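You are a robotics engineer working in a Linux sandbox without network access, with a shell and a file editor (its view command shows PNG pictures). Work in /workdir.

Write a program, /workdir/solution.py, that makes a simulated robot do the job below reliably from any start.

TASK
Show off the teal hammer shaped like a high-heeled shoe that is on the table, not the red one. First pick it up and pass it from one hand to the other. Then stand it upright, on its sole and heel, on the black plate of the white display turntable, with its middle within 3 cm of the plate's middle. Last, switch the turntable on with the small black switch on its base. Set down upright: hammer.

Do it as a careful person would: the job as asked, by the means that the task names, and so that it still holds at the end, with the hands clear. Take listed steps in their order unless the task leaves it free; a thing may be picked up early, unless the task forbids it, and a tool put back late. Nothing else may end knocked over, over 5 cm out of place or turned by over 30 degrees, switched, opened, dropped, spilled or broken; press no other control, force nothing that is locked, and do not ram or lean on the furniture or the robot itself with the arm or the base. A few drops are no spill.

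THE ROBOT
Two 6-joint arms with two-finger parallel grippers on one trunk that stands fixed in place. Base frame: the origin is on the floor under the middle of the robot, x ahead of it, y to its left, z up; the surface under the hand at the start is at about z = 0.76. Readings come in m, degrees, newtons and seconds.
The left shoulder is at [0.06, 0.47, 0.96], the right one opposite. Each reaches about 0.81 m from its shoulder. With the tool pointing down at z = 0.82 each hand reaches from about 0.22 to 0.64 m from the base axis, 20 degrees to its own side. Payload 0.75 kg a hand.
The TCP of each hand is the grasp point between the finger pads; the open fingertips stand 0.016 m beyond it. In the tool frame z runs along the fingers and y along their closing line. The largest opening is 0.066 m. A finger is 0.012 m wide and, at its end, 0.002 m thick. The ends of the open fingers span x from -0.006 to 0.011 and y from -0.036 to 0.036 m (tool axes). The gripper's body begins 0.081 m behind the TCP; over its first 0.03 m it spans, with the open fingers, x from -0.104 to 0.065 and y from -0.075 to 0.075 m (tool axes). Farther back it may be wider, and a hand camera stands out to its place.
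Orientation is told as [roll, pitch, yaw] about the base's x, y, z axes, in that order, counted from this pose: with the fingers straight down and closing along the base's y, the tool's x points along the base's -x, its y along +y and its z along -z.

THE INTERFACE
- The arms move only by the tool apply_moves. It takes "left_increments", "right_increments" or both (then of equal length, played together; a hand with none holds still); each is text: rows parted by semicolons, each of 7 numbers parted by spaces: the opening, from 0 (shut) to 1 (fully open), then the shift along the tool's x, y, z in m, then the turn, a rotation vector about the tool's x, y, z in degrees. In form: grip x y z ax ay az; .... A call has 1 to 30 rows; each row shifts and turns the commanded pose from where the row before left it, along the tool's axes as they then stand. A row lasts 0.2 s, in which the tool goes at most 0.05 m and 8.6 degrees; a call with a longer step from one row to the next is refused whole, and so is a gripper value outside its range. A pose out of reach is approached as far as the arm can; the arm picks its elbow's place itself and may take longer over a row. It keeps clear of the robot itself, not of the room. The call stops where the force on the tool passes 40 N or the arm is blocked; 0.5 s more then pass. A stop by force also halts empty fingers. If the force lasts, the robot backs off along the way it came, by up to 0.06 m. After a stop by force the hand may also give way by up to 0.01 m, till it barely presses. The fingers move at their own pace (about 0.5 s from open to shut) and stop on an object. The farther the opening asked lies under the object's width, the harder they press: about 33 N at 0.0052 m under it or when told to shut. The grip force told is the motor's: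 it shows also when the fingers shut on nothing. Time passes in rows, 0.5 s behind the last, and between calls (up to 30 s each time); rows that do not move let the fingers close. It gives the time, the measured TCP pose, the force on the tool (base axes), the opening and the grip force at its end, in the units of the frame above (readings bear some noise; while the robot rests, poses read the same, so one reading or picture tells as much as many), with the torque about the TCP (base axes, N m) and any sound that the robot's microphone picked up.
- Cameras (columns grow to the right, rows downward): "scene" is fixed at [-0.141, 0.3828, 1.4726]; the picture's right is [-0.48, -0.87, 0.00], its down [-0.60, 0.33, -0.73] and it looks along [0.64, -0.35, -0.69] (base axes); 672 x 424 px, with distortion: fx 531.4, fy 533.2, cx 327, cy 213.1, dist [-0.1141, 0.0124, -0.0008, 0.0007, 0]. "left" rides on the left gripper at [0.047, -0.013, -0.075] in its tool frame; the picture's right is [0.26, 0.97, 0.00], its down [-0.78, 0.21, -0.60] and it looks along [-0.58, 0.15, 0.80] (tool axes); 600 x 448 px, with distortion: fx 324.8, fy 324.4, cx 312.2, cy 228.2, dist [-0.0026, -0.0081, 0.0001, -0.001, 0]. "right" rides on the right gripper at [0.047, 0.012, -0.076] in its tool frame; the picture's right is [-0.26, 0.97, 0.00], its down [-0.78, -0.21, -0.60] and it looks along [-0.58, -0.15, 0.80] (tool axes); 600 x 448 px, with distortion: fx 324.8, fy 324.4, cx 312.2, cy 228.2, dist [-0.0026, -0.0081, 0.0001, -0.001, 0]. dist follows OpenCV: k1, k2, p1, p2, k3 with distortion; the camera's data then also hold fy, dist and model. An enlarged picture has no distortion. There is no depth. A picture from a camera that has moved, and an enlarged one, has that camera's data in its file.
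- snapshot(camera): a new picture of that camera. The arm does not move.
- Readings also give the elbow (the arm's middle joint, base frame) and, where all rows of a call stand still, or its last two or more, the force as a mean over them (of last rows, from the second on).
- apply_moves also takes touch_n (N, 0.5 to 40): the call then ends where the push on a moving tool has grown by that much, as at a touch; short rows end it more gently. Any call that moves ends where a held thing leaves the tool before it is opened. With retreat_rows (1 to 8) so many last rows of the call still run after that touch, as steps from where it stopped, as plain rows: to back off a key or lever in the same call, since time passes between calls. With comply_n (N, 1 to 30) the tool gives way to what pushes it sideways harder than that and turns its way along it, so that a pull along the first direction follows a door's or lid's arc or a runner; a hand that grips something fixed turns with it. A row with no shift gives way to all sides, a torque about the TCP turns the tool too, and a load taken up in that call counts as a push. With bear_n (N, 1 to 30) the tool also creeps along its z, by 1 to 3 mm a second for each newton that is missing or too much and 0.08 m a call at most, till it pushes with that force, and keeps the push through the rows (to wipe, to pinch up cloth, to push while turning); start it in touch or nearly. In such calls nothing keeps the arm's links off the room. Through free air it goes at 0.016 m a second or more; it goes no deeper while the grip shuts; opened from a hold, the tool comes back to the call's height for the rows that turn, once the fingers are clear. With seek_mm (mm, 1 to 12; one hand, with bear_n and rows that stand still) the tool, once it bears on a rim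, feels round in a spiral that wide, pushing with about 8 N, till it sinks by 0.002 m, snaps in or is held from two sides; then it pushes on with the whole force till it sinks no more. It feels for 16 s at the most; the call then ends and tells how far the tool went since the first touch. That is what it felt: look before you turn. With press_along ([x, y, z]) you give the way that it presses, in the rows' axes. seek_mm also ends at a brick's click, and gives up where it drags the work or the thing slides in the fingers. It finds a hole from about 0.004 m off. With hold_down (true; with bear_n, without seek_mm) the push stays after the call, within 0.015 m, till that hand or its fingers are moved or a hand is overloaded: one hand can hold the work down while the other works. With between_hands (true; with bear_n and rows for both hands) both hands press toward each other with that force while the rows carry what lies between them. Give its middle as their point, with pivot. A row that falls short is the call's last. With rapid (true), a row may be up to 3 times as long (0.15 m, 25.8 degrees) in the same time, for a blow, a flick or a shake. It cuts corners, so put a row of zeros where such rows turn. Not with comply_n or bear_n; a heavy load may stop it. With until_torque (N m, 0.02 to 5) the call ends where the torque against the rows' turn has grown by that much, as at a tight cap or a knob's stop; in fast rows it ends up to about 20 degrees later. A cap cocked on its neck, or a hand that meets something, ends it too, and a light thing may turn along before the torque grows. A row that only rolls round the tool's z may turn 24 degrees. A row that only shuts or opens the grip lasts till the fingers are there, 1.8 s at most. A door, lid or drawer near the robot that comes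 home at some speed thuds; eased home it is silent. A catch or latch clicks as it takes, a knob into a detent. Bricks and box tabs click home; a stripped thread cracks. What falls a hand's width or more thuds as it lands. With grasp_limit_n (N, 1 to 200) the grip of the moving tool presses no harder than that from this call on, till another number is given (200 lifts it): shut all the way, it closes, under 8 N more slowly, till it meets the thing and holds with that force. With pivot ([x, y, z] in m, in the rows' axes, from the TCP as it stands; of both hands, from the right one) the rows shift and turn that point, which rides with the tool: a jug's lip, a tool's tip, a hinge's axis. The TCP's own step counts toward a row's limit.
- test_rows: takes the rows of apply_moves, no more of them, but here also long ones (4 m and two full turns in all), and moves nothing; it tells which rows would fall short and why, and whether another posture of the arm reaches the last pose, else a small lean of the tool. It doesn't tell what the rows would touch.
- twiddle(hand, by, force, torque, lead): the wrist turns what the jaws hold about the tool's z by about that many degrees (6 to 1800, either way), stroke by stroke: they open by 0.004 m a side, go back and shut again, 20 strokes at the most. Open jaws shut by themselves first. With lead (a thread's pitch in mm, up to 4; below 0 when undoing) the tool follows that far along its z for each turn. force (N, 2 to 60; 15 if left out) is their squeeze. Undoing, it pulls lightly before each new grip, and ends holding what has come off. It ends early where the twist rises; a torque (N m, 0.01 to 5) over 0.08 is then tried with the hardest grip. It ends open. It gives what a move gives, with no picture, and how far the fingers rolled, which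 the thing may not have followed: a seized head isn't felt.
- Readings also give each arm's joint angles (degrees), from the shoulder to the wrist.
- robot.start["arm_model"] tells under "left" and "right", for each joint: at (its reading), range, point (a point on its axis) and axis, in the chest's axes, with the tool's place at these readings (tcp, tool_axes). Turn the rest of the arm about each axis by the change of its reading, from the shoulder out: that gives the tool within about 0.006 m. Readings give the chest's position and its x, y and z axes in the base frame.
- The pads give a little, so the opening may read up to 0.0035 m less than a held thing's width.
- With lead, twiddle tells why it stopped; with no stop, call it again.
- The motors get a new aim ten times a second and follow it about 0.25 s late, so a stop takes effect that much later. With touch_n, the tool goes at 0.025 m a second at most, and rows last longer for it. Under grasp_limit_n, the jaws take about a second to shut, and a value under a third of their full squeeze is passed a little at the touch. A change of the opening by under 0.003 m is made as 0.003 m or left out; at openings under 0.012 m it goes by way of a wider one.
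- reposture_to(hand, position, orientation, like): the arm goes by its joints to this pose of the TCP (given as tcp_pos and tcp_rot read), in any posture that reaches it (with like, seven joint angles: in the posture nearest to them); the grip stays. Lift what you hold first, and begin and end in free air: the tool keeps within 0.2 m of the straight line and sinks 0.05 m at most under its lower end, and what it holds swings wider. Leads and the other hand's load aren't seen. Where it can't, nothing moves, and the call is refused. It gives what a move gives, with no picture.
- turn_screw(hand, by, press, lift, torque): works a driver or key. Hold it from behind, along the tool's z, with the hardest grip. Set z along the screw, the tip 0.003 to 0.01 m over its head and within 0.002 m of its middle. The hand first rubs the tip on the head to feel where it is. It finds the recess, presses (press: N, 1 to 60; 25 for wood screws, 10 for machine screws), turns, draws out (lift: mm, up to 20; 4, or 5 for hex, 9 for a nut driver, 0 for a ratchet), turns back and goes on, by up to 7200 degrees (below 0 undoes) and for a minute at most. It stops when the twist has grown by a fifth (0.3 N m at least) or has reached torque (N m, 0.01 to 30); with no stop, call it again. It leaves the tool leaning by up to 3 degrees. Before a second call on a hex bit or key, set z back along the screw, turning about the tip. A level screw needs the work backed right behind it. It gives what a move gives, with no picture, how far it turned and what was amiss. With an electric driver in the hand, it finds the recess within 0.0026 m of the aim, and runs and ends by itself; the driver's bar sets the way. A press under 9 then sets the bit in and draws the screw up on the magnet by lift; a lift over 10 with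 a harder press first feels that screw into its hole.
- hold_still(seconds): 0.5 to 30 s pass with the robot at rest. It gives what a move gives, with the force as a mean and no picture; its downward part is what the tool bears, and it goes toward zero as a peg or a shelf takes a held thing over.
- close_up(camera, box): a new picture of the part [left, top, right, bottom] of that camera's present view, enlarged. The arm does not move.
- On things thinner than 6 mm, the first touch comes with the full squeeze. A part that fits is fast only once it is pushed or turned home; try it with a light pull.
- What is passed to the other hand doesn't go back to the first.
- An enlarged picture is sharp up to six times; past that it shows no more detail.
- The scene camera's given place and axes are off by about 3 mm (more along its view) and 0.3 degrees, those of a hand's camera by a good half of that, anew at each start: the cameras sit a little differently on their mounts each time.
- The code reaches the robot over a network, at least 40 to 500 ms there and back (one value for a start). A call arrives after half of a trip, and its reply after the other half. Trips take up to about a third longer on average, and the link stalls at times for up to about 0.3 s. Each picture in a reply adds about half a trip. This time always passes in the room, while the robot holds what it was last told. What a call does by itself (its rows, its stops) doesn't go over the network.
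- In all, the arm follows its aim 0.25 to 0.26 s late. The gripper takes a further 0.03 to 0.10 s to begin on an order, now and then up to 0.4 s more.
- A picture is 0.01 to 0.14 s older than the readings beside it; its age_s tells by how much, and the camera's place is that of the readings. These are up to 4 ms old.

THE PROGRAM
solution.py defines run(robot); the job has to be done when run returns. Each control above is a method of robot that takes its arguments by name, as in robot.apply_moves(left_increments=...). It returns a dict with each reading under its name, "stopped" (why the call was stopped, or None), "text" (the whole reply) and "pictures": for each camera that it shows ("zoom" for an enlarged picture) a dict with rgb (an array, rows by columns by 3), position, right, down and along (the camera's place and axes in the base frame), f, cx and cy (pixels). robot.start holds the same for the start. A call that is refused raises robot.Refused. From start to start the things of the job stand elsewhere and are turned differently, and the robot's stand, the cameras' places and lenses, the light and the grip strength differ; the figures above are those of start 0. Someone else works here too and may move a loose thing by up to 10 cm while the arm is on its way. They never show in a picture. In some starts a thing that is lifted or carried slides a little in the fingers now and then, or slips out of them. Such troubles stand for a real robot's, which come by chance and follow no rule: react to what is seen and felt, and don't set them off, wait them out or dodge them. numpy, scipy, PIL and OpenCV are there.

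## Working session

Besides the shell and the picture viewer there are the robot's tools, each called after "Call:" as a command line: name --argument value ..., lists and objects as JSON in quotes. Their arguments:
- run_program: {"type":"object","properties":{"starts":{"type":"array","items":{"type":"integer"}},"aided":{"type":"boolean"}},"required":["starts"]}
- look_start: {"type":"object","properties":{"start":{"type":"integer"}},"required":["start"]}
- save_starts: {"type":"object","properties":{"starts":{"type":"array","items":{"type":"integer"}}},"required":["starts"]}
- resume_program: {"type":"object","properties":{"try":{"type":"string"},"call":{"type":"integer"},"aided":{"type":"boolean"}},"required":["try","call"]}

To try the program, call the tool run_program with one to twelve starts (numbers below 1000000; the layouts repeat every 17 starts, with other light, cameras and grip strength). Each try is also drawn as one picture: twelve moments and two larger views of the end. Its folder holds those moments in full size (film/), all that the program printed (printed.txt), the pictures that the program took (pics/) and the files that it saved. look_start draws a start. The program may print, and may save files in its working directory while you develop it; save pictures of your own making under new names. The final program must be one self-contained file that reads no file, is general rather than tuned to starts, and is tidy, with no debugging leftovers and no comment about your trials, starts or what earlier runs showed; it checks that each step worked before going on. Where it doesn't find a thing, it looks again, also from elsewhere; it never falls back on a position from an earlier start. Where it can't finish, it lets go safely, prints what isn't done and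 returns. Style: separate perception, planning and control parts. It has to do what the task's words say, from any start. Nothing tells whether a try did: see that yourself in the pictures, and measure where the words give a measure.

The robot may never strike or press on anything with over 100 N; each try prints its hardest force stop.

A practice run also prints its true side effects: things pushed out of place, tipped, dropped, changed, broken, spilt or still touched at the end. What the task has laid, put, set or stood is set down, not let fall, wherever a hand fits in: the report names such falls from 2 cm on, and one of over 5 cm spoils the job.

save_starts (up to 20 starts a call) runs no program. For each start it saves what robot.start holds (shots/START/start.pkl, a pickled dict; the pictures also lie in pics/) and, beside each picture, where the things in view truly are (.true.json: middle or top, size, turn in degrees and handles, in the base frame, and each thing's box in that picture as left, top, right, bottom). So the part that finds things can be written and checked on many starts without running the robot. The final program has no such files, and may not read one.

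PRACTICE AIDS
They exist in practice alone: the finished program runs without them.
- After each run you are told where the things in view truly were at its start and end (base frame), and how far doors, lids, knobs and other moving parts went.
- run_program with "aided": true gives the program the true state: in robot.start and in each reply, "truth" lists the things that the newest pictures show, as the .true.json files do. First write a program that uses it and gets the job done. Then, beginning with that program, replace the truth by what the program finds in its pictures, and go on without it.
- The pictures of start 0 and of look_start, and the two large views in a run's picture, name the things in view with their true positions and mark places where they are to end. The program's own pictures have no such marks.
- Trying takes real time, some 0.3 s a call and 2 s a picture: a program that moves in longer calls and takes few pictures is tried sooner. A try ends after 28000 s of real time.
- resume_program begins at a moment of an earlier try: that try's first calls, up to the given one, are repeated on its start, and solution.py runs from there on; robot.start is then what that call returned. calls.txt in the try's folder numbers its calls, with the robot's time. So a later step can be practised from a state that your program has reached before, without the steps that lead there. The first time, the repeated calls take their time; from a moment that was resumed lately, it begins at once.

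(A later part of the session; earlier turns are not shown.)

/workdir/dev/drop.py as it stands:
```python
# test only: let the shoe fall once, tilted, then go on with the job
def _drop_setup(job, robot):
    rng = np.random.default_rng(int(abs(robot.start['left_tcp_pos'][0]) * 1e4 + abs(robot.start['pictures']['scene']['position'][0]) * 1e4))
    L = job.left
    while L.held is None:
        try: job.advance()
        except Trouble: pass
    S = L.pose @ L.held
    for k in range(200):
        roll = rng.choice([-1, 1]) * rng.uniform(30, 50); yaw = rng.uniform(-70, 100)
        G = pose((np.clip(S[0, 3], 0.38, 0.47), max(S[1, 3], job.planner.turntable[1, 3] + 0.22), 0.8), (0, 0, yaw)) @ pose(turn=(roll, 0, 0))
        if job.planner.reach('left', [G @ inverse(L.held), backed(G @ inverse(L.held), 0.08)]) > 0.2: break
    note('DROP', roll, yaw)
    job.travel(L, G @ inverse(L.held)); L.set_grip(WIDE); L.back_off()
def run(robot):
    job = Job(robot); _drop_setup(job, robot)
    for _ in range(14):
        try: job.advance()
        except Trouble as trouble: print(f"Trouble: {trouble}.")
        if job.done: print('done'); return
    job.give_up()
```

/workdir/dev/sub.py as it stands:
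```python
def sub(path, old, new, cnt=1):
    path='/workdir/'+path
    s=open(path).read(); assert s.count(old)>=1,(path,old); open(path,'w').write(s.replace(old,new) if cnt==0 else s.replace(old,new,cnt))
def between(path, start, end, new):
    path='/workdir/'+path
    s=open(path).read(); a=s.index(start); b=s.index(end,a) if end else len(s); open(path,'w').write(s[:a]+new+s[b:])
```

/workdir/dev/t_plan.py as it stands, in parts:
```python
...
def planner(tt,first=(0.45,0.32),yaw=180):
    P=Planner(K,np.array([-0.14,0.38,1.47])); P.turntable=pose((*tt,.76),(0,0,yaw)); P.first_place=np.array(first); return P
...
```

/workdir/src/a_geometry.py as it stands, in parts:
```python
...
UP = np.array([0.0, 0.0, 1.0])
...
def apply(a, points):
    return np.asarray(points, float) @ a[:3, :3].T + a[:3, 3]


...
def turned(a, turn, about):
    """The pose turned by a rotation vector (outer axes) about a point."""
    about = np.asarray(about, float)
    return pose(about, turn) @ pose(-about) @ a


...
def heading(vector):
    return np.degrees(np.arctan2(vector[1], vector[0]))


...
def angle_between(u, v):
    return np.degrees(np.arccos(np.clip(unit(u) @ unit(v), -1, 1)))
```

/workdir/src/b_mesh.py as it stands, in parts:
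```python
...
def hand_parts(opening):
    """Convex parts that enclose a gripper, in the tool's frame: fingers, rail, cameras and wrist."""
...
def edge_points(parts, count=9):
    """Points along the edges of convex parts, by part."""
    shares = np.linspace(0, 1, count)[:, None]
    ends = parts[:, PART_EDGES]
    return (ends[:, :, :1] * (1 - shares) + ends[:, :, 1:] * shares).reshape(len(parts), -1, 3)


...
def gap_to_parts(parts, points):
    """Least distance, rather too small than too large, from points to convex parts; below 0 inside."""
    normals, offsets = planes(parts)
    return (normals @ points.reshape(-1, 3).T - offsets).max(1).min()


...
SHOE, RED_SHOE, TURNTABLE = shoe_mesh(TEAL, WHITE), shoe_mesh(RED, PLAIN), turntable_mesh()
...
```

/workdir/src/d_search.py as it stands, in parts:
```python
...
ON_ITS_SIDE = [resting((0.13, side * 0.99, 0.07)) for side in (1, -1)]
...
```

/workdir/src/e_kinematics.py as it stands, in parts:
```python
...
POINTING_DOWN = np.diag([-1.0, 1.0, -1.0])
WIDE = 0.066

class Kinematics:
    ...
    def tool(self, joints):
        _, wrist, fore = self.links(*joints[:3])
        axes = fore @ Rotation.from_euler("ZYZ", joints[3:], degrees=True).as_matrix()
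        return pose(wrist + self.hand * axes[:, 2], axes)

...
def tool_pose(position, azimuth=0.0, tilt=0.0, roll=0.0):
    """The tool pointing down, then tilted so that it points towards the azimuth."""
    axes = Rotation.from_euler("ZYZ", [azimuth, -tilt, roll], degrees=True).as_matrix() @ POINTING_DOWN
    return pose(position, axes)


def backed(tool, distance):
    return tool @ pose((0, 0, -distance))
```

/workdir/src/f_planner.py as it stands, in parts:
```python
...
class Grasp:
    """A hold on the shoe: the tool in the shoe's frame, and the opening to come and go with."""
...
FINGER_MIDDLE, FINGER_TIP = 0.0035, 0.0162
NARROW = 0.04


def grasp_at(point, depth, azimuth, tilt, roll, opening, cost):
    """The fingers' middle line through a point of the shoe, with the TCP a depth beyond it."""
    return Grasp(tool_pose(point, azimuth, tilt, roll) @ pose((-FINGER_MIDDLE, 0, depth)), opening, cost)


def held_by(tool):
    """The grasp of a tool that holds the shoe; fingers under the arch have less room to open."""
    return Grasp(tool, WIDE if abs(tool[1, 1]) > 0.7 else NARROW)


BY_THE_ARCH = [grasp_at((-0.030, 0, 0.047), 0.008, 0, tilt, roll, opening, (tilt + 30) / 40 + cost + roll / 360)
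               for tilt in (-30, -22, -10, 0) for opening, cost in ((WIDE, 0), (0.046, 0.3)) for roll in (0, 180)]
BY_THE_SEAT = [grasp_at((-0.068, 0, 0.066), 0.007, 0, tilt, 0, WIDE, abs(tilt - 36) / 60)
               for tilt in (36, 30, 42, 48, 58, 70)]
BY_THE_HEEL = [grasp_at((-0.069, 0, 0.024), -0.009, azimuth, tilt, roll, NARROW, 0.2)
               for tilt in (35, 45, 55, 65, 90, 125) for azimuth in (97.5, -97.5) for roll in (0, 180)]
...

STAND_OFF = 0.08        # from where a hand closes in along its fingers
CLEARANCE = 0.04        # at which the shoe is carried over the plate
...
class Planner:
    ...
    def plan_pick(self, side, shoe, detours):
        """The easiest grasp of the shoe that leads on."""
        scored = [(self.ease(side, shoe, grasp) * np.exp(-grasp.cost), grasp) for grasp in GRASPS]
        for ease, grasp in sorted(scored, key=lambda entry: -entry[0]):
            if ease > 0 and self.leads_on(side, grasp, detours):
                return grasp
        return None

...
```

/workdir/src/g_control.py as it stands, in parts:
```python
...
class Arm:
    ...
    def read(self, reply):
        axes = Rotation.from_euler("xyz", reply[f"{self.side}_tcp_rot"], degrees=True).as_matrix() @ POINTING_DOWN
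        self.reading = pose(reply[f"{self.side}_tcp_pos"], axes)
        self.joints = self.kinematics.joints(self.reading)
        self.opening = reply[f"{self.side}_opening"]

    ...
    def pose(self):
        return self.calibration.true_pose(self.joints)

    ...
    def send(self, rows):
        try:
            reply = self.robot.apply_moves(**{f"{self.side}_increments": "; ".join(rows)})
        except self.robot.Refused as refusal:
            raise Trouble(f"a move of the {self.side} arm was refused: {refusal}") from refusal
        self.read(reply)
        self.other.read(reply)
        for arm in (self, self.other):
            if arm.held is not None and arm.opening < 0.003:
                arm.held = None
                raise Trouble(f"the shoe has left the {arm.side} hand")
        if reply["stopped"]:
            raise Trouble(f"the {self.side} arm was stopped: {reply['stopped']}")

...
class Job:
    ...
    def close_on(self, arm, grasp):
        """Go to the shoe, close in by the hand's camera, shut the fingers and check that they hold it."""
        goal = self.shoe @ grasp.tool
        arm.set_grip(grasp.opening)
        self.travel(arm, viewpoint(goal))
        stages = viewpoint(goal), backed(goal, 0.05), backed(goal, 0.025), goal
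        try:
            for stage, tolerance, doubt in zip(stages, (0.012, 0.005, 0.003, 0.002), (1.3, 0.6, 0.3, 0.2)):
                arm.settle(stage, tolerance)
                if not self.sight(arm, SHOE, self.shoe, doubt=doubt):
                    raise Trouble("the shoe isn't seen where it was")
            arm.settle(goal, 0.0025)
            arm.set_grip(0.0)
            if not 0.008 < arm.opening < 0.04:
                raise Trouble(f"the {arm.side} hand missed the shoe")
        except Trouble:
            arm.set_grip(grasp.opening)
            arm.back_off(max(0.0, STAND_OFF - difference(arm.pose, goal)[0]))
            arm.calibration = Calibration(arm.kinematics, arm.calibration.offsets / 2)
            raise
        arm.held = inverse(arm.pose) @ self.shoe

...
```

```bash
cd /workdir && cat dev/trs.py dev/lib.py | head -60; ls runs/014_start8 | head -30; python3 dev/trs.py 014_start8 034 041 056 062
```

```text
import sys,glob,cv2,numpy as np
sys.path.insert(0,'/workdir/dev')
from lib import sheet,text
d=sys.argv[1]; fs=[f for k in sys.argv[2:] for f in sorted(glob.glob(f'{d}/tr_*{k}*.jpg'))]
sheet([text(np.ascontiguousarray(cv2.imread(f)[...,::-1]),f.split('/')[-1]) for f in fs],'/workdir/dev/o.png',3)
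import glob, os
_ns = {}
for f in sorted(glob.glob('/workdir/src/[a-y]_*.py')):
    exec(compile(open(f).read(), f, 'exec'), globals())
np.set_printoptions(precision=4, suppress=True, linewidth=160)
def draw(view, mesh, T, scale=1, img=None):
    img = view.rgb.copy() if img is None else img
    if scale != 1 and img.shape == view.rgb.shape: img = cv2.resize(img, None, fx=scale, fy=scale, interpolation=cv2.INTER_CUBIC)
    C = inverse(view.pose) @ T
    o = outline(mesh, C, view, 400)
    if o is not None and len(o.points):
        for p, t in zip(view.distorted(view.pixels(apply(C, o.points))), o.colours):
            q = (p + 0.5) * scale - 0.5
            cv2.circle(img, (int(round(q[0])), int(round(q[1]))), 1, {TEAL:(255,255,0),WHITE:(255,0,255),GREY:(0,255,0),BLACK:(0,255,255),RED:(0,255,255)}[t], -1)
    return img
def sheet(imgs, path, cols=3):
    h = max(i.shape[0] for i in imgs); w = max(i.shape[1] for i in imgs)
    W = np.zeros((h * ((len(imgs) + cols - 1) // cols), w * cols, 3), np.uint8)
    for j, i in enumerate(imgs): W[h*(j//cols):h*(j//cols)+i.shape[0], w*(j%cols):w*(j%cols)+i.shape[1]] = i
    cv2.imwrite(path, W[..., ::-1])
import pickle
def load(d):
    out=[]
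    with open(d+'/log.pkl','rb') as f:
        while True:
            try: out.append(pickle.load(f))
            except EOFError: return out
def thing(reply, name):
    c = [t for t in reply['truth'] if t['name'] == name]
    return max(c, key=lambda t: t.get('centre', [0,0])[1]) if c else None
def last(k=1): return sorted(glob.glob('/workdir/runs/*'), key=os.path.getmtime)[-k]
def text(img, s):
    cv2.putText(img, s, (5, 18), cv2.FONT_HERSHEY_SIMPLEX, 0.55, (255, 255, 0), 1, cv2.LINE_AA); return img
calls.txt
film
film.png
log.pkl
notes.txt
pics
printed.txt
solution.py
tr_003_tt0.jpg
tr_009_shoe0.jpg
tr_011_shoe0.jpg
tr_013_shoe0.jpg
tr_015_shoe0.jpg
tr_017_shoe0.jpg
tr_032_shoe0.jpg
tr_034_shoe0.jpg
tr_041_shoe0.jpg
tr_054_shoe0.jpg
tr_056_shoe0.jpg
tr_062_shoe0.jpg
tr_075_shoe0.jpg
tr_077_shoe0.jpg
tr_083_shoe0.jpg
tr_096_shoe0.jpg
tr_098_shoe0.jpg
tr_103_shoe0.jpg
tr_116_shoe0.jpg
tr_118_shoe0.jpg
tr_135_shoe0.jpg
tr_137_shoe0.jpgTraceback (most recent call last):
  File "/workdir/dev/trs.py", line 5, in <module>
    sheet([text(np.ascontiguousarray(cv2.imread(f)[...,::-1]),f.split('/')[-1]) for f in fs],'/workdir/dev/o.png',3)
    ~~~~~^^^^^^^^^^^^^^^^^^^^^^^^^^^^^^^^^^^^^^^^^^^^^^^^^^^^^^^^^^^^^^^^^^^^^^^^^^^^^^^^^^^^^^^^^^^^^^^^^^^^^^^^^^^
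  File "/workdir/dev/lib.py", line 17, in sheet
    h = max(i.shape[0] for i in imgs); w = max(i.shape[1] for i in imgs)
ValueError: max() iterable argument is empty
```

View /workdir/dev/o.png

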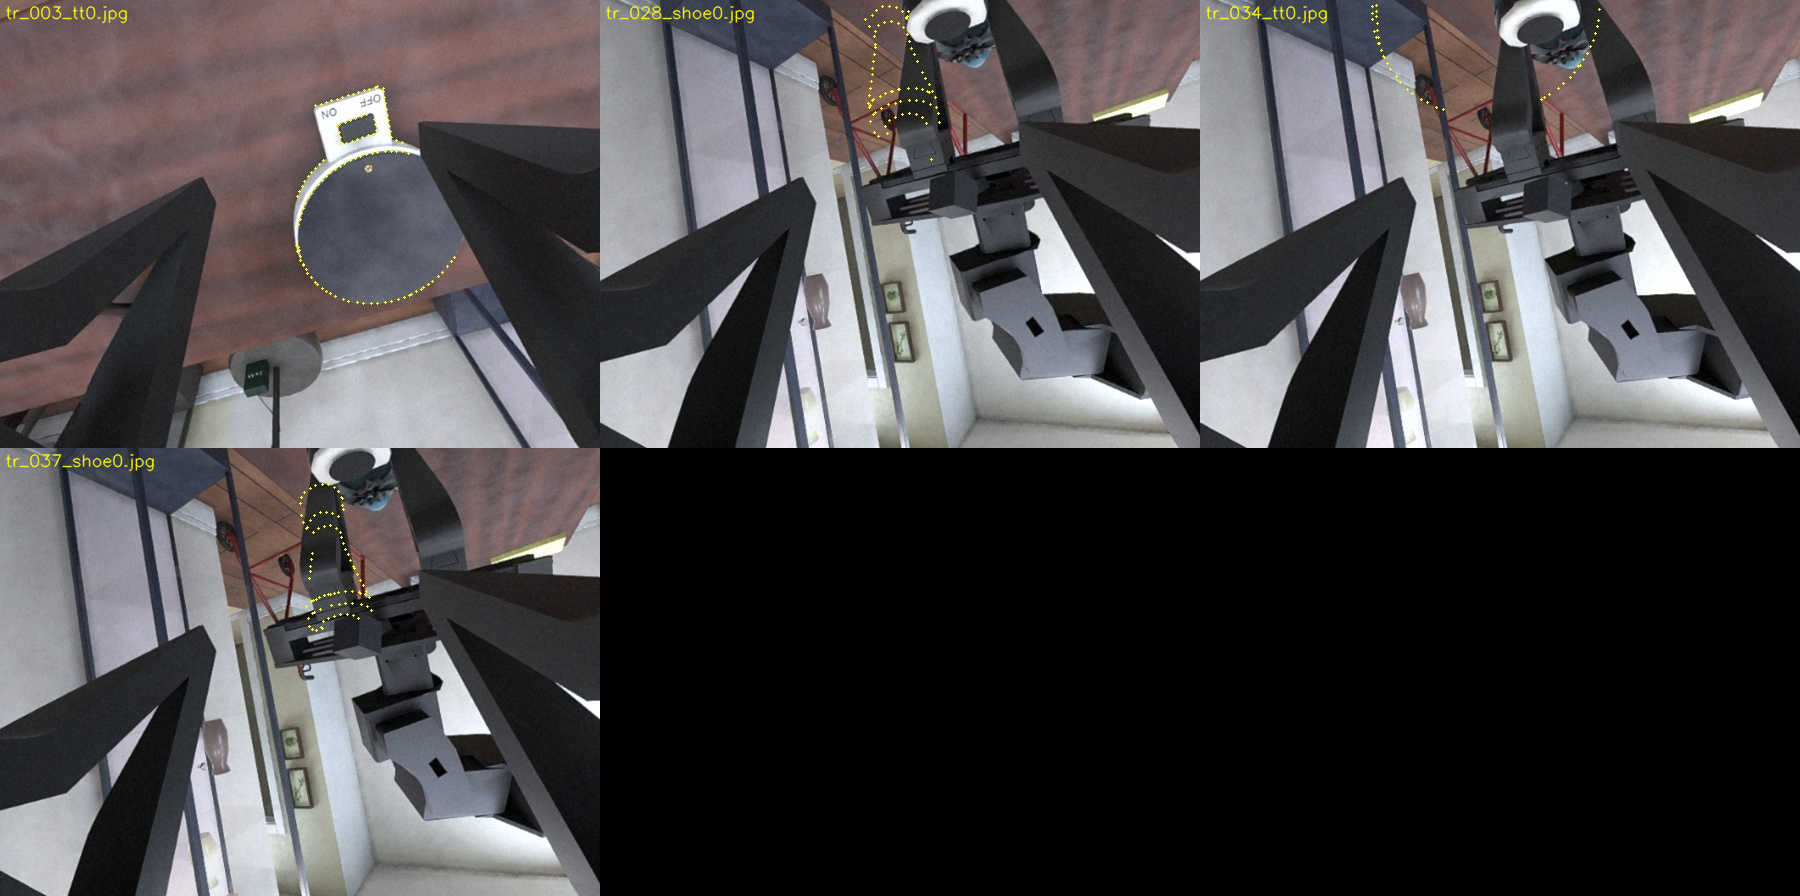

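```bash
cd /workdir && python3 dev/trs.py runs/014_start8 032 034 041
cat > dev/t_clear.py <<'E'
exec(open('/workdir/dev/lib.py').read())
tri = SHOE.vertices[SHOE.faces]
w = np.array([(a,b,6-a-b) for a in range(7) for b in range(7-a)])/6
pts = np.einsum('kj,fjd->fkd', w, tri).reshape(-1,3)
def clr(g, op=None):
    op = g.opening if op is None else op
    out=[]
    for d in np.arange(0,0.081,0.005):
        parts = apply(backed(g.tool,d), hand_parts(op))
        out.append(gap_to_parts(parts, pts))
    return min(out), np.argmin(out)*5
if __name__=='__main__':
  for name,L in (('arch',BY_THE_ARCH),('seat',BY_THE_SEAT),('heel',BY_THE_HEEL)):
    for g in L:
        z=g.tool[:3,2]
        print(name, 'tilt %.0f az %.0f'%(angle_between(z,-UP),heading(z)), 'x', g.tool[:3,0].round(1), g.opening, 'clear %.1f at %d'%(clr(g)[0]*1000, clr(g)[1]))
E
python3 dev/t_clear.py
```

```text
arch tilt 30 az 180 x [-0.9  0.   0.5] 0.066 clear 18.5 at 0
arch tilt 30 az 180 x [ 0.9 -0.  -0.5] 0.066 clear 18.5 at 0
arch tilt 30 az 180 x [-0.9  0.   0.5] 0.046 clear 9.2 at 0
arch tilt 30 az 180 x [ 0.9 -0.  -0.5] 0.046 clear 9.2 at 0
arch tilt 22 az 180 x [-0.9  0.   0.4] 0.066 clear 18.3 at 0
arch tilt 22 az 180 x [ 0.9 -0.  -0.4] 0.066 clear 18.3 at 0
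arch tilt 22 az 180 x [-0.9  0.   0.4] 0.046 clear 9.0 at 0
arch tilt 22 az 180 x [ 0.9 -0.  -0.4] 0.046 clear 9.0 at 0
arch tilt 10 az 180 x [-1.   0.   0.2] 0.066 clear 18.0 at 0
arch tilt 10 az 180 x [ 1.  -0.  -0.2] 0.066 clear 18.0 at 0
arch tilt 10 az 180 x [-1.   0.   0.2] 0.046 clear 8.8 at 0
arch tilt 10 az 180 x [ 1.  -0.  -0.2] 0.046 clear 8.8 at 0
arch tilt 0 az 0 x [-1.  0.  0.] 0.066 clear 17.8 at 0
arch tilt 0 az 0 x [ 1. -0.  0.] 0.066 clear 17.8 at 0
arch tilt 0 az 0 x [-1.  0.  0.] 0.046 clear 8.5 at 0
arch tilt 0 az 0 x [ 1. -0.  0.] 0.046 clear 8.5 at 0
seat tilt 36 az 0 x [-0.8  0.  -0.6] 0.066 clear 17.9 at 0
seat tilt 30 az 0 x [-0.9  0.  -0.5] 0.066 clear 17.9 at 0
seat tilt 42 az 0 x [-0.7  0.  -0.7] 0.066 clear 17.9 at 0
seat tilt 48 az 0 x [-0.7  0.  -0.7] 0.066 clear 17.9 at 0
seat tilt 58 az 0 x [-0.5  0.  -0.8] 0.066 clear 17.9 at 0
seat tilt 70 az 0 x [-0.3  0.  -0.9] 0.066 clear 17.9 at 0
heel tilt 35 az 98 x [ 0.1 -0.8 -0.6] 0.04 clear -9.0 at 0
heel tilt 35 az 98 x [-0.1  0.8  0.6] 0.04 clear -9.0 at 0
heel tilt 35 az -98 x [ 0.1  0.8 -0.6] 0.04 clear -9.1 at 0
heel tilt 35 az -98 x [-0.1 -0.8  0.6] 0.04 clear -9.1 at 0
heel tilt 45 az 98 x [ 0.1 -0.7 -0.7] 0.04 clear -6.6 at 0
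heel tilt 45 az 98 x [-0.1  0.7  0.7] 0.04 clear -6.5 at 0
heel tilt 45 az -98 x [ 0.1  0.7 -0.7] 0.04 clear -6.6 at 0
heel tilt 45 az -98 x [-0.1 -0.7  0.7] 0.04 clear -6.5 at 0
heel tilt 55 az 98 x [ 0.1 -0.6 -0.8] 0.04 clear -3.2 at 0
heel tilt 55 az 98 x [-0.1  0.6  0.8] 0.04 clear -3.2 at 0
heel tilt 55 az -98 x [ 0.1  0.6 -0.8] 0.04 clear -3.2 at 0
heel tilt 55 az -98 x [-0.1 -0.6  0.8] 0.04 clear -3.2 at 0
heel tilt 65 az 98 x [ 0.1 -0.4 -0.9] 0.04 clear -0.4 at 0
heel tilt 65 az 98 x [-0.1  0.4  0.9] 0.04 clear -0.4 at 0
heel tilt 65 az -98 x [ 0.1  0.4 -0.9] 0.04 clear -0.4 at 0
heel tilt 65 az -98 x [-0.1 -0.4  0.9] 0.04 clear -0.4 at 0
heel tilt 90 az 98 x [ 0. -0. -1.] 0.04 clear 6.2 at 0
heel tilt 90 az 98 x [0. 0. 1.] 0.04 clear 6.3 at 0
heel tilt 90 az -98 x [ 0.  0. -1.] 0.04 clear 6.2 at 0
heel tilt 90 az -98 x [-0. -0.  1.] 0.04 clear 6.3 at 0
heel tilt 125 az 98 x [-0.1  0.6 -0.8] 0.04 clear 7.9 at 0
heel tilt 125 az 98 x [ 0.1 -0.6  0.8] 0.04 clear 7.9 at 0
heel tilt 125 az -98 x [-0.1 -0.6 -0.8] 0.04 clear 7.9 at 0
heel tilt 125 az -98 x [0.1 0.6 0.8] 0.04 clear 7.9 at 0
```

View /workdir/dev/o.png

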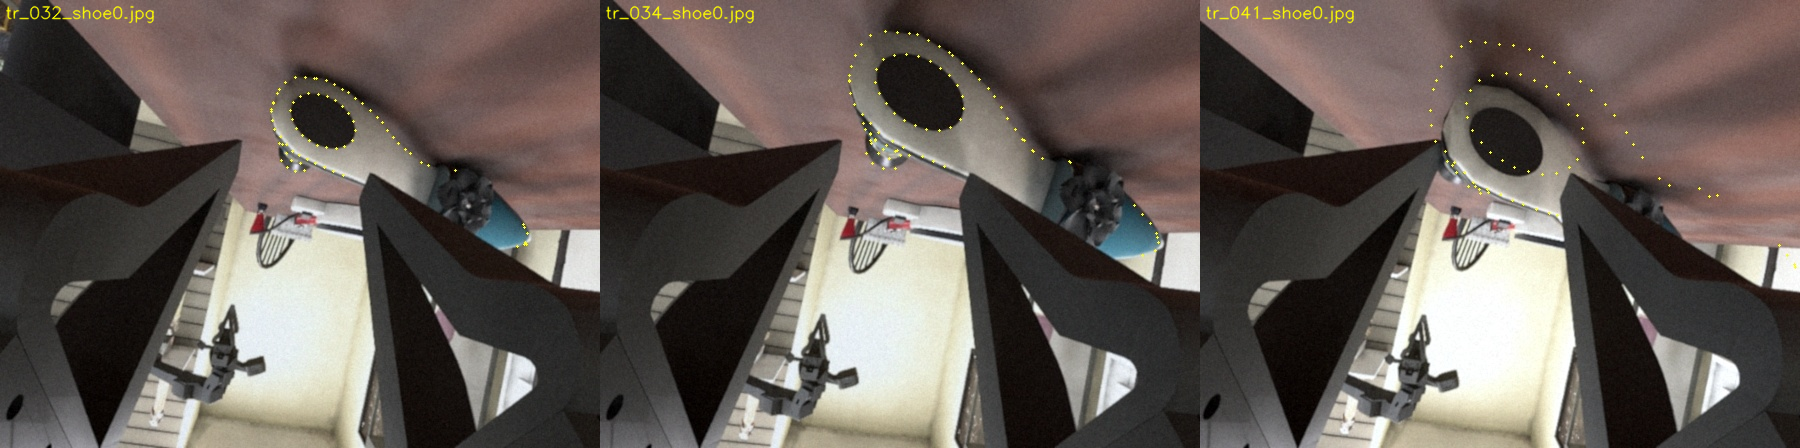

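```bash
cd /workdir && cat dev/t_plan.py; cat > dev/t_clear2.py <<'E'
__name__='x'
exec(open('/workdir/dev/t_clear.py').read())
for op in (0.04,0.036):
 for az in (97.5, 85):
  print('op',op,'az',az)
  for z in (0.012,0.016,0.02,0.024):
    row=[]
    for tilt in (40,45,50,55,60,65,70,80):
        g=grasp_at((-0.069,0,z),-0.009,az,tilt,0,op,0)
        P=edge_points(apply(g.tool,hand_parts(op)))
        lie=[r for r in ON_ITS_SIDE if (r@g.tool)[2,2]<0][0]
        L=apply(lie,P)
        row.append('%d: %4.1f/u%4.1f/l%4.1f'%(tilt,clr(g)[0]*1000,P[:2,:,2].min()*1000,L[:2,:,2].min()*1000))
    print(z,' '.join(row))
for roll in (0,180):
  for tilt in (40,45,50,55,60,65,70,80):
    g=grasp_at((-0.069,0,0.016),-0.009,97.5,tilt,roll,0.04,0)
    P=edge_points(apply(g.tool,hand_parts(0.04)))
    lie=[r for r in ON_ITS_SIDE if (r@g.tool)[2,2]<0][0]
    print(roll,tilt,'body upright %.0f lying %.0f'%(P[2:,:,2].min()*1000, apply(lie,P)[2:,:,2].min()*1000))
E
python3 dev/t_clear2.py
```

```text
import sys; sys.path.insert(0,'/workdir/dev')
from lib import *
import json, time
s = pickle.load(open('shots/1/start.pkl','rb'))
K={k:Kinematics(s,k) for k in ('left','right')}
def planner(tt,first=(0.45,0.32),yaw=180):
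    P=Planner(K,np.array([-0.14,0.38,1.47])); P.turntable=pose((*tt,.76),(0,0,yaw)); P.first_place=np.array(first); return P
def tryit(P,side,S):
    for d in range(3):
        g=P.plan_pick(side,S,d)
        if g is not None: return str(d)
    return '-'
mode=sys.argv[1]
if mode=='tt':
    for x in (0.37,0.42,0.47,0.52,0.55,0.58,0.62):
        row=[]
        for y in (-0.05,0,0.05,0.1,0.15,0.2,0.25):
            P=planner((x,y)); t=time.time(); p=P.plan_pass(BY_THE_ARCH[0]); pr=P.plan_press(None,True)
            row.append('%s/%s'%('----' if p is None else '%.2f'%p.ease, '-' if pr is None else pr[0][0]))
        print(x,*row)
if mode=='up':
    P=planner((0.47,0.05))
    for x in (0.28,0.35,0.45,0.53,0.58,0.62):
        t=time.time()
        print(x,*[''.join(tryit(P,'left',pose((x,y,.76),(0,0,a))) for a in (-30,0,30)) for y in (0.18,0.28,0.39,0.49)],round(time.time()-t,1))
if mode=='lie':
    P=planner((0.47,0.05))
    for side,spot in (('left',(0.4,0.3,.76)),('left',(0.52,0.33,.76)),('right',(0.47,0.05,.801)),('right',(0.45,-0.09,.76)),('right',(0.47,0.19,.76))):
        for rest in ON_ITS_SIDE:
            t=time.time()
            print(side,spot,''.join(tryit(P,side,pose(spot,(0,0,a))@rest) for a in range(0,360,30)),round(time.time()-t,1),flush=True)
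op 0.04 az 97.5
0.012 40: -5.2/u 3.3/l 3.3 45: -3.1/u 3.4/l 3.1 50: -1.4/u 3.6/l 3.1 55:  0.1/u 3.9/l 3.1 60:  2.1/u 4.2/l 3.2 65:  4.1/u 4.5/l 3.3 70:  5.0/u 4.9/l 3.6 80:  7.9/u 1.5/l 4.2
0.016 40: -6.2/u 7.3/l 3.5 45: -4.0/u 7.4/l 3.4 50: -2.4/u 7.6/l 3.4 55: -1.1/u 7.9/l 3.4 60:  1.0/u 8.2/l 3.5 65:  2.6/u 8.5/l 3.6 70:  3.7/u 8.9/l 3.8 80:  6.5/u 5.5/l 4.5
0.02 40: -7.3/u11.3/l 3.8 45: -5.3/u11.4/l 3.7 50: -3.4/u11.6/l 3.7 55: -2.2/u11.9/l 3.7 60: -0.0/u12.2/l 3.8 65:  1.1/u12.5/l 3.9 70:  2.6/u12.9/l 4.1 80:  5.2/u 9.5/l 4.7
0.024 40: -8.0/u15.3/l 4.1 45: -6.6/u15.4/l 4.0 50: -4.9/u15.6/l 3.9 55: -3.2/u15.9/l 4.0 60: -1.1/u16.2/l 4.0 65: -0.4/u16.5/l 4.2 70:  1.4/u16.9/l 4.4 80:  3.9/u13.5/l 5.0
op 0.04 az 85
0.012 40:  0.5/u 3.3/l-1.2 45:  2.4/u 3.4/l-1.3 50:  4.5/u 3.6/l-1.3 55:  6.4/u 3.9/l-1.3 60:  7.7/u 4.2/l-1.2 65:  7.9/u 4.5/l-1.1 70:  7.9/u 4.9/l-0.9 80:  7.9/u 1.5/l-0.3
0.016 40: -0.5/u 7.3/l-0.9 45:  1.2/u 7.4/l-1.0 50:  3.4/u 7.6/l-1.0 55:  4.9/u 7.9/l-1.0 60:  6.5/u 8.2/l-0.9 65:  7.7/u 8.5/l-0.8 70:  7.9/u 8.9/l-0.6 80:  7.9/u 5.5/l 0.0
0.02 40: -2.0/u11.3/l-0.6 45:  0.0/u11.4/l-0.7 50:  2.3/u11.6/l-0.8 55:  3.4/u11.9/l-0.7 60:  5.3/u12.2/l-0.7 65:  6.0/u12.5/l-0.5 70:  7.8/u12.9/l-0.3 80:  8.1/u 9.5/l 0.3
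0.024 40: -3.5/u15.3/l-0.3 45: -1.4/u15.4/l-0.4 50:  0.6/u15.6/l-0.5 55:  1.9/u15.9/l-0.5 60:  3.8/u16.2/l-0.4 65:  4.6/u16.5/l-0.2 70:  5.9/u16.9/l-0.0 80:  8.0/u13.5/l 0.6
op 0.036 az 97.5
0.012 40: -5.1/u 3.3/l 3.3 45: -3.1/u 3.4/l 3.1 50: -0.7/u 3.6/l 3.1 55:  1.6/u 3.9/l 3.1 60:  3.0/u 4.2/l 3.2 65:  4.4/u 4.5/l 3.3 70:  5.9/u 4.9/l 3.6 80:  5.9/u 1.5/l 4.2
0.016 40: -6.2/u 7.3/l 3.5 45: -4.0/u 7.4/l 3.4 50: -1.7/u 7.6/l 3.4 55:  0.4/u 7.9/l 3.4 60:  1.6/u 8.2/l 3.5 65:  3.3/u 8.5/l 3.6 70:  5.1/u 8.9/l 3.8 80:  6.1/u 5.5/l 4.5
0.02 40: -7.3/u11.3/l 3.8 45: -5.1/u11.4/l 3.7 50: -2.6/u11.6/l 3.7 55: -0.8/u11.9/l 3.7 60:  0.3/u12.2/l 3.8 65:  2.2/u12.5/l 3.9 70:  3.4/u12.9/l 4.1 80:  6.1/u 9.5/l 4.7
0.024 40: -8.2/u15.3/l 4.1 45: -6.3/u15.4/l 4.0 50: -3.9/u15.6/l 3.9 55: -2.4/u15.9/l 4.0 60: -1.0/u16.2/l 4.0 65:  1.1/u16.5/l 4.2 70:  1.8/u16.9/l 4.4 80:  4.2/u13.5/l 5.0
op 0.036 az 85
0.012 40:  1.1/u 3.3/l-0.7 45:  3.4/u 3.4/l-0.8 50:  5.0/u 3.6/l-0.9 55:  5.9/u 3.9/l-0.9 60:  5.9/u 4.2/l-0.8 65:  5.9/u 4.5/l-0.6 70:  5.9/u 4.9/l-0.4 80:  5.9/u 1.5/l 0.2
0.016 40: -0.1/u 7.3/l-0.5 45:  2.2/u 7.4/l-0.6 50:  3.7/u 7.6/l-0.6 55:  5.8/u 7.9/l-0.6 60:  6.0/u 8.2/l-0.5 65:  6.0/u 8.5/l-0.4 70:  6.0/u 8.9/l-0.2 80:  6.0/u 5.5/l 0.5
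0.02 40: -1.6/u11.3/l-0.2 45:  0.5/u11.4/l-0.3 50:  2.3/u11.6/l-0.3 55:  4.6/u11.9/l-0.3 60:  5.4/u12.2/l-0.2 65:  6.2/u12.5/l-0.1 70:  6.2/u12.9/l 0.1 80:  6.3/u 9.5/l 0.7
0.024 40: -3.1/u15.3/l 0.1 45: -1.1/u15.4/l-0.0 50:  0.8/u15.6/l-0.1 55:  2.7/u15.9/l-0.0 60:  4.0/u16.2/l 0.0 65:  5.7/u16.5/l 0.2 70:  6.7/u16.9/l 0.4 80:  6.7/u13.5/l 1.0
0 40 body upright 34 lying -7
0 45 body upright 26 lying 6
0 50 body upright 17 lying 18
0 55 body upright 9 lying 31
0 60 body upright 0 lying 43
0 65 body upright -8 lying 56
0 70 body upright -16 lying 67
0 80 body upright -32 lying 90
180 40 body upright 12 lying 20
180 45 body upright -1 lying 28
180 50 body upright -13 lying 37
180 55 body upright -25 lying 45
180 60 body upright -37 lying 53
180 65 body upright -49 lying 60
180 70 body upright -60 lying 67
180 80 body upright -80 lying 80
```

```bash
cd /workdir && cat > dev/t_clear3.py <<'E'
__name__='x'
exec(open('/workdir/dev/t_clear.py').read())
def edge(point,az,tilt,roll,op,lean=-45,depth=-0.007):
    g=grasp_at(point,depth,az,tilt,roll,op,0.2); g.tool=turned(g.tool,(0,lean,0),point); return g
for point in ((-0.0222,0,0.0378),(-0.03,0,0.0455)):
 for op in (0.034,):
  for az in (90,97):
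   for tilt in (30,35,40,45,55,70,90,110,125):
    row=[]
    for roll in (0,180):
        g=edge(point,az,tilt,roll,op)
        P=edge_points(apply(g.tool,hand_parts(op)))
        lie=[r for r in ON_ITS_SIDE if (r@g.tool)[2,2]<0][0]
        L=apply(lie,P)
        row.append('roll %d: clear %4.1f tips u%4.0f l%4.1f body u%4.0f l%4.0f'%(roll,clr(g)[0]*1000,P[:2,:,2].min()*1000,L[:2,:,2].min()*1000,P[2:,:,2].min()*1000,L[2:,:,2].min()*1000))
    print(point[0],az,tilt,' | '.join(row))
E
python3 dev/t_clear3.py
```

```text
-0.0222 90 30 roll 0: clear -5.3 tips u  17 l 8.5 body u  28 l -43 | roll 180: clear -5.2 tips u  17 l 8.6 body u  28 l  -4
-0.0222 90 35 roll 0: clear -2.7 tips u  17 l 8.1 body u  23 l -31 | roll 180: clear -2.6 tips u  17 l 8.1 body u  23 l   4
-0.0222 90 40 roll 0: clear -0.2 tips u  18 l 7.7 body u  18 l -20 | roll 180: clear -0.2 tips u  17 l 7.7 body u  17 l  12
-0.0222 90 45 roll 0: clear  1.5 tips u  18 l 7.3 body u  13 l  -8 | roll 180: clear  1.5 tips u  18 l 7.4 body u   8 l  20
-0.0222 90 55 roll 0: clear  4.8 tips u  16 l 6.9 body u   2 l  17 | roll 180: clear  4.8 tips u  16 l 7.0 body u  -9 l  37
-0.0222 90 70 roll 0: clear  8.4 tips u  -0 l 6.8 body u -15 l  54 | roll 180: clear  8.4 tips u  -0 l 6.9 body u -33 l  60
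-0.0222 90 90 roll 0: clear 11.2 tips u -23 l 7.8 body u -38 l  90 | roll 180: clear 11.2 tips u -23 l 7.8 body u -59 l  86
-0.0222 90 110 roll 0: clear  5.2 tips u -43 l 7.0 body u -65 l  67 | roll 180: clear  5.1 tips u -43 l 7.0 body u -89 l  66
-0.0222 90 125 roll 0: clear -0.8 tips u -55 l 6.9 body u -94 l  44 | roll 180: clear -0.9 tips u -55 l 6.8 body u-103 l  29
-0.0222 97 30 roll 0: clear -2.8 tips u  17 l10.7 body u  34 l -41 | roll 180: clear -2.7 tips u  17 l10.8 body u  34 l  -1
-0.0222 97 35 roll 0: clear  0.6 tips u  17 l10.2 body u  30 l -29 | roll 180: clear  0.7 tips u  17 l10.3 body u  30 l   7
-0.0222 97 40 roll 0: clear  2.8 tips u  17 l 9.8 body u  25 l -17 | roll 180: clear  2.9 tips u  17 l 9.9 body u  25 l  15
-0.0222 97 45 roll 0: clear  4.6 tips u  18 l 9.5 body u  21 l  -5 | roll 180: clear  4.7 tips u  17 l 9.6 body u  20 l  23
-0.0222 97 55 roll 0: clear  7.6 tips u  18 l 9.0 body u  10 l  20 | roll 180: clear  7.7 tips u  18 l 9.1 body u   3 l  40
-0.0222 97 70 roll 0: clear 10.7 tips u   8 l 9.0 body u  -6 l  57 | roll 180: clear 10.7 tips u   8 l 9.0 body u -23 l  63
-0.0222 97 90 roll 0: clear 10.8 tips u -15 l10.0 body u -30 l  94 | roll 180: clear 10.7 tips u -15 l10.0 body u -52 l  90
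-0.0222 97 110 roll 0: clear  3.8 tips u -36 l 9.1 body u -56 l  70 | roll 180: clear  3.7 tips u -36 l 9.1 body u -81 l  69
-0.0222 97 125 roll 0: clear -3.0 tips u -50 l 9.0 body u -79 l  48 | roll 180: clear -3.1 tips u -50 l 8.9 body u -98 l  32
-0.03 90 30 roll 0: clear -8.3 tips u  25 l 8.1 body u  35 l -43 | roll 180: clear -8.2 tips u  25 l 8.2 body u  35 l  -5
-0.03 90 35 roll 0: clear -6.0 tips u  25 l 7.6 body u  31 l -32 | roll 180: clear -6.0 tips u  25 l 7.7 body u  31 l   3
-0.03 90 40 roll 0: clear -4.1 tips u  25 l 7.2 body u  26 l -20 | roll 180: clear -4.0 tips u  25 l 7.3 body u  25 l  12
-0.03 90 45 roll 0: clear -2.5 tips u  25 l 6.9 body u  21 l  -8 | roll 180: clear -2.4 tips u  25 l 6.9 body u  16 l  20
-0.03 90 55 roll 0: clear  0.5 tips u  24 l 6.4 body u  10 l  17 | roll 180: clear  0.6 tips u  24 l 6.5 body u  -2 l  36
-0.03 90 70 roll 0: clear  4.1 tips u   7 l 6.4 body u  -7 l  53 | roll 180: clear  4.2 tips u   7 l 6.4 body u -26 l  59
-0.03 90 90 roll 0: clear  6.2 tips u -15 l 7.4 body u -30 l  89 | roll 180: clear  6.3 tips u -15 l 7.4 body u -52 l  85
-0.03 90 110 roll 0: clear  7.9 tips u -35 l 6.5 body u -57 l  66 | roll 180: clear  8.0 tips u -35 l 6.5 body u -81 l  65
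-0.03 90 125 roll 0: clear  4.9 tips u -47 l 6.4 body u -87 l  44 | roll 180: clear  6.5 tips u -47 l 6.3 body u -95 l  29
-0.03 97 30 roll 0: clear -5.7 tips u  25 l10.2 body u  42 l -41 | roll 180: clear -5.7 tips u  25 l10.3 body u  42 l  -2
-0.03 97 35 roll 0: clear -3.3 tips u  25 l 9.7 body u  38 l -29 | roll 180: clear -3.2 tips u  25 l 9.8 body u  38 l   6
-0.03 97 40 roll 0: clear -1.4 tips u  25 l 9.3 body u  33 l -17 | roll 180: clear -1.3 tips u  25 l 9.4 body u  33 l  15
-0.03 97 45 roll 0: clear  0.3 tips u  25 l 9.0 body u  28 l  -5 | roll 180: clear  0.4 tips u  25 l 9.1 body u  28 l  23
-0.03 97 55 roll 0: clear  2.9 tips u  26 l 8.6 body u  18 l  20 | roll 180: clear  3.0 tips u  25 l 8.6 body u  10 l  39
-0.03 97 70 roll 0: clear  5.9 tips u  16 l 8.5 body u   1 l  57 | roll 180: clear  5.9 tips u  16 l 8.5 body u -15 l  63
-0.03 97 90 roll 0: clear  7.8 tips u  -7 l 9.5 body u -22 l  93 | roll 180: clear  7.8 tips u  -7 l 9.5 body u -44 l  89
-0.03 97 110 roll 0: clear  8.1 tips u -28 l 8.7 body u -48 l  70 | roll 180: clear  8.1 tips u -28 l 8.6 body u -73 l  68
-0.03 97 125 roll 0: clear  2.3 tips u -42 l 8.5 body u -71 l  47 | roll 180: clear  4.3 tips u -42 l 8.5 body u -90 l  32
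```

```bash
cd /workdir && cp -r src old/src_ctx3 && python3 - <<'E'
import sys; sys.path.insert(0,'dev')
from sub import *
between('src/f_planner.py','def grasp_at(','def held_by(','''def grasp_at(point, depth, angles, opening, cost, pitch=0):
    """The fingers' middle line through a point of the shoe, with the TCP a depth beyond it."""
    tool = turned(tool_pose(point, *angles), (0, pitch, 0), point)
    return Grasp(tool @ pose((-FINGER_MIDDLE, 0, depth)), opening, cost)


''')
between('src/f_planner.py','BY_THE_ARCH = ','STAND_OFF =','''BY_THE_ARCH = [grasp_at((-0.030, 0, 0.047), 0.008, (0, tilt, roll), opening, (tilt + 30) / 40 + cost + roll / 360)
               for tilt in (-30, -22, -10, 0) for opening, cost in ((WIDE, 0), (0.046, 0.3)) for roll in (0, 180)]
BY_THE_SEAT = [grasp_at((-0.068, 0, 0.066), 0.007, (0, tilt, 0), WIDE, abs(tilt - 36) / 60)
               for tilt in (36, 30, 42, 48, 58, 70)]
BY_THE_SOLE = [grasp_at((-0.021, 0, 0.0366), -0.006, angles, NARROW, 0.2, pitch=-45)
               for angles in product((97, -97), (50, 58, 70, 90), (0, 180))]
BY_THE_HEEL = [grasp_at((-0.069, 0, 0.024), -0.009, angles, 0.04, 0.4)
               for angles in product((97.5, -97.5), (90, 125), (0, 180))]
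GRASPS = BY_THE_ARCH + BY_THE_SEAT + BY_THE_SOLE + BY_THE_HEEL

''')
sub('src/f_planner.py','NARROW = 0.04','NARROW = 0.032')
E
cat > dev/t_lie.py <<'E'
import sys; sys.path.insert(0,'/workdir/dev')
sys.argv+=['']
mode=sys.argv[1]; sys.argv[1]='none'
exec(open('/workdir/dev/t_plan.py').read())
import lib
mode=sys.argv[2]
names={}
for n,L in (('a',BY_THE_ARCH),('t',BY_THE_SEAT),('s',BY_THE_SOLE),('h',BY_THE_HEEL)):
    for g in L: names[id(g)]=n
if mode=='sole': lib.GRASPS=BY_THE_ARCH+BY_THE_SEAT+BY_THE_SOLE
def tryit(P,side,S):
    for d in range(3):
        g=P.plan_pick(side,S,d)
        if g is not None: return '%d%s%02d'%(d,names[id(g)],angle_between((S@g.tool)[:3,2],-UP))
    return ' -- '
P=planner((0.47,0.05))
for side,spot in (('left',(0.4,0.3,.76)),('left',(0.52,0.33,.76)),('left',(0.47,0.05,.801)),('right',(0.47,0.05,.801)),('right',(0.45,-0.09,.76)),('right',(0.47,0.19,.76))):
    for rest in ON_ITS_SIDE:
        t=time.time()
        print(side,spot,*(tryit(P,side,pose(spot,(0,0,a))@rest) for a in range(0,360,30)),round(time.time()-t,1),flush=True)
E
(python3 dev/t_lie.py x both > /tmp/both.txt &  python3 dev/t_lie.py x sole > /tmp/sole.txt; wait); cat /tmp/both.txt; echo; cat /tmp/sole.txt; python3 dev/t_clear.py | tail -8
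```

```text
left (0.4, 0.3, 0.76) 0s02 0s02 0s02 0s02 0s02 0s02 0s02 0s02 0s02 0s02 0s02 0s02 1.0
left (0.4, 0.3, 0.76) 2s02 1s42 1s42 1s42 1s42 1s42 2s02 2s02 1s42 1s42 1s42 1s42 17.8
left (0.52, 0.33, 0.76) 0s02 0s02 0s02 0s02 0s02 0s02 0s02 0s02 0s02 0s02 0s02 0s02 0.2
left (0.52, 0.33, 0.76) 1s42 2s02 1s42 1s42 1s42 2s02 2s02 2s02 2s02 2s02 1s42 1s42 0.5
left (0.47, 0.05, 0.801) 0s02 0h04 0h39 0h39  --   --   --  1s42 0s02 0s02 0s02 0s02 1.2
left (0.47, 0.05, 0.801) 2s02 1s42 1s42  --   --   --  2h39 2h39 2h04 2s02 1s42 1s42 0.8
right (0.47, 0.05, 0.801) 0s34 0s42 0s42  --   --   --   --   --   --   --   --  0s42 1.2
right (0.47, 0.05, 0.801)  --   --  0s42 0s34 0s42  --   --   --   --   --   --   --  1.2
right (0.45, -0.09, 0.76) 0s22 0s42 0s42 0s34  --   --   --   --   --  0s22 0s42 0s42 0.7
right (0.45, -0.09, 0.76) 0s34 0s42 0s42 0s22 0s42 0s42 0s22  --   --   --   --   --  0.6
right (0.47, 0.19, 0.76)  --   --   --   --   --   --   --   --   --   --   --   --  0.4
right (0.47, 0.19, 0.76)  --   --   --   --   --   --   --   --   --   --   --   --  0.4

left (0.4, 0.3, 0.76) 0s02 0s02 0s02 0s02 0s02 0s02 0s02 0s02 0s02 0s02 0s02 0s02 1.0
left (0.4, 0.3, 0.76) 2s02 1s42 1s42 1s42 1s42 1s42 2s02 2s02 1s42 1s42 1s42 1s42 9.1
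left (0.52, 0.33, 0.76) 0s02 0s02 0s02 0s02 0s02 0s02 0s02 0s02 0s02 0s02 0s02 0s02 0.2
left (0.52, 0.33, 0.76) 1s42 2s02 1s42 1s42 1s42 2s02 2s02 2s02 2s02 2s02 1s42 1s42 0.5
left (0.47, 0.05, 0.801) 0s02  --   --   --   --   --   --  1s42 0s02 0s02 0s02 0s02 0.4
left (0.47, 0.05, 0.801) 2s02 1s42 1s42  --   --   --   --   --   --  2s02 1s42 1s42 0.5
right (0.47, 0.05, 0.801) 0s34 0s42 0s42  --   --   --   --   --   --   --   --  0s42 0.4
right (0.47, 0.05, 0.801)  --   --  0s42 0s34 0s42  --   --   --   --   --   --   --  0.4
right (0.45, -0.09, 0.76) 0s22 0s42 0s42 0s34  --   --   --   --   --  0s22 0s42 0s42 0.5
right (0.45, -0.09, 0.76) 0s34 0s42 0s42 0s22 0s42 0s42 0s22  --   --   --   --   --  0.5
right (0.47, 0.19, 0.76)  --   --   --   --   --   --   --   --   --   --   --   --  0.4
right (0.47, 0.19, 0.76)  --   --   --   --   --   --   --   --   --   --   --   --  0.4
heel tilt 90 az 98 x [ 0. -0. -1.] 0.04 clear 6.2 at 0
heel tilt 90 az 98 x [0. 0. 1.] 0.04 clear 6.3 at 0
heel tilt 125 az 98 x [-0.1  0.6 -0.8] 0.04 clear 7.9 at 0
heel tilt 125 az 98 x [ 0.1 -0.6  0.8] 0.04 clear 7.9 at 0
heel tilt 90 az -98 x [ 0.  0. -1.] 0.04 clear 6.2 at 0
heel tilt 90 az -98 x [-0. -0.  1.] 0.04 clear 6.3 at 0
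heel tilt 125 az -98 x [-0.1 -0.6 -0.8] 0.04 clear 7.9 at 0
heel tilt 125 az -98 x [0.1 0.6 0.8] 0.04 clear 7.9 at 0
```

```bash
cd /workdir && grep -h "grip .* 0.0 " runs/01[234]*/notes.txt | awk '{print $4,$6}' | sort | uniq -c | sort -k3 -n | head -50 | column -c 200; grep -h -B2 "has left" runs/*/notes.txt | cut -c1-200 | head
```

```text
bash: column: command not found
```

```bash
cd /workdir && grep -h "grip .* 0.0 " runs/01[234]*/notes.txt | awk '{print $4,$6}' | sort | uniq -c | sort -k3 -n | tr '\n' ';'; grep -l "left the" runs/*/printed.txt; grep -h -i "slip\|slid\|left the" runs/*/printed.txt | head
```

```text
     15 left 0.0;      1 left 0.018;      1 left 0.0228;      4 left 0.0231;      3 left 0.0232;      2 left 0.0234;      3 left 0.0235;      1 left 0.0236;      2 left 0.0237;      1 left 0.0238;      1 left 0.024;      1 left 0.0243;      1 left 0.0244;      1 right 0.0285;      1 right 0.0287;      1 right 0.0288;      2 right 0.029;      3 right 0.0292;      1 right 0.0293;      1 right 0.0296;      1 right 0.0297;      1 right 0.0298;      1 right 0.0303;      1 right 0.0307;      1 right 0.0308;
```

```bash
cd /workdir && python3 - <<'E'
import sys; sys.path.insert(0,'dev')
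from sub import *
sub('src/g_control.py','if arm.held is not None and arm.opening < 0.003:','if arm.held is not None and arm.opening < SHUT:')
sub('src/g_control.py','if not 0.008 < arm.opening < 0.04:','if not SHUT < arm.opening < 0.04:')
sub('src/e_kinematics.py','WIDE = 0.066','WIDE, NARROW, SHUT = 0.066, 0.032, 0.0015       # openings of the fingers')
sub('src/f_planner.py','NARROW = 0.032\n','')
sub('dev/drop.py','rng.uniform(30, 50)','rng.uniform(45, 60)')
E
python3 dev/build.py dev/drop.py dev/tail.py; grep -n "held_by" src/*.py
```

```text
src/f_planner.py:18:def held_by(tool):
src/g_control.py:333:        grasp = held_by(inverse(arm.held))
src/g_control.py:383:                arm.set_grip(held_by(inverse(arm.held)).opening)
```

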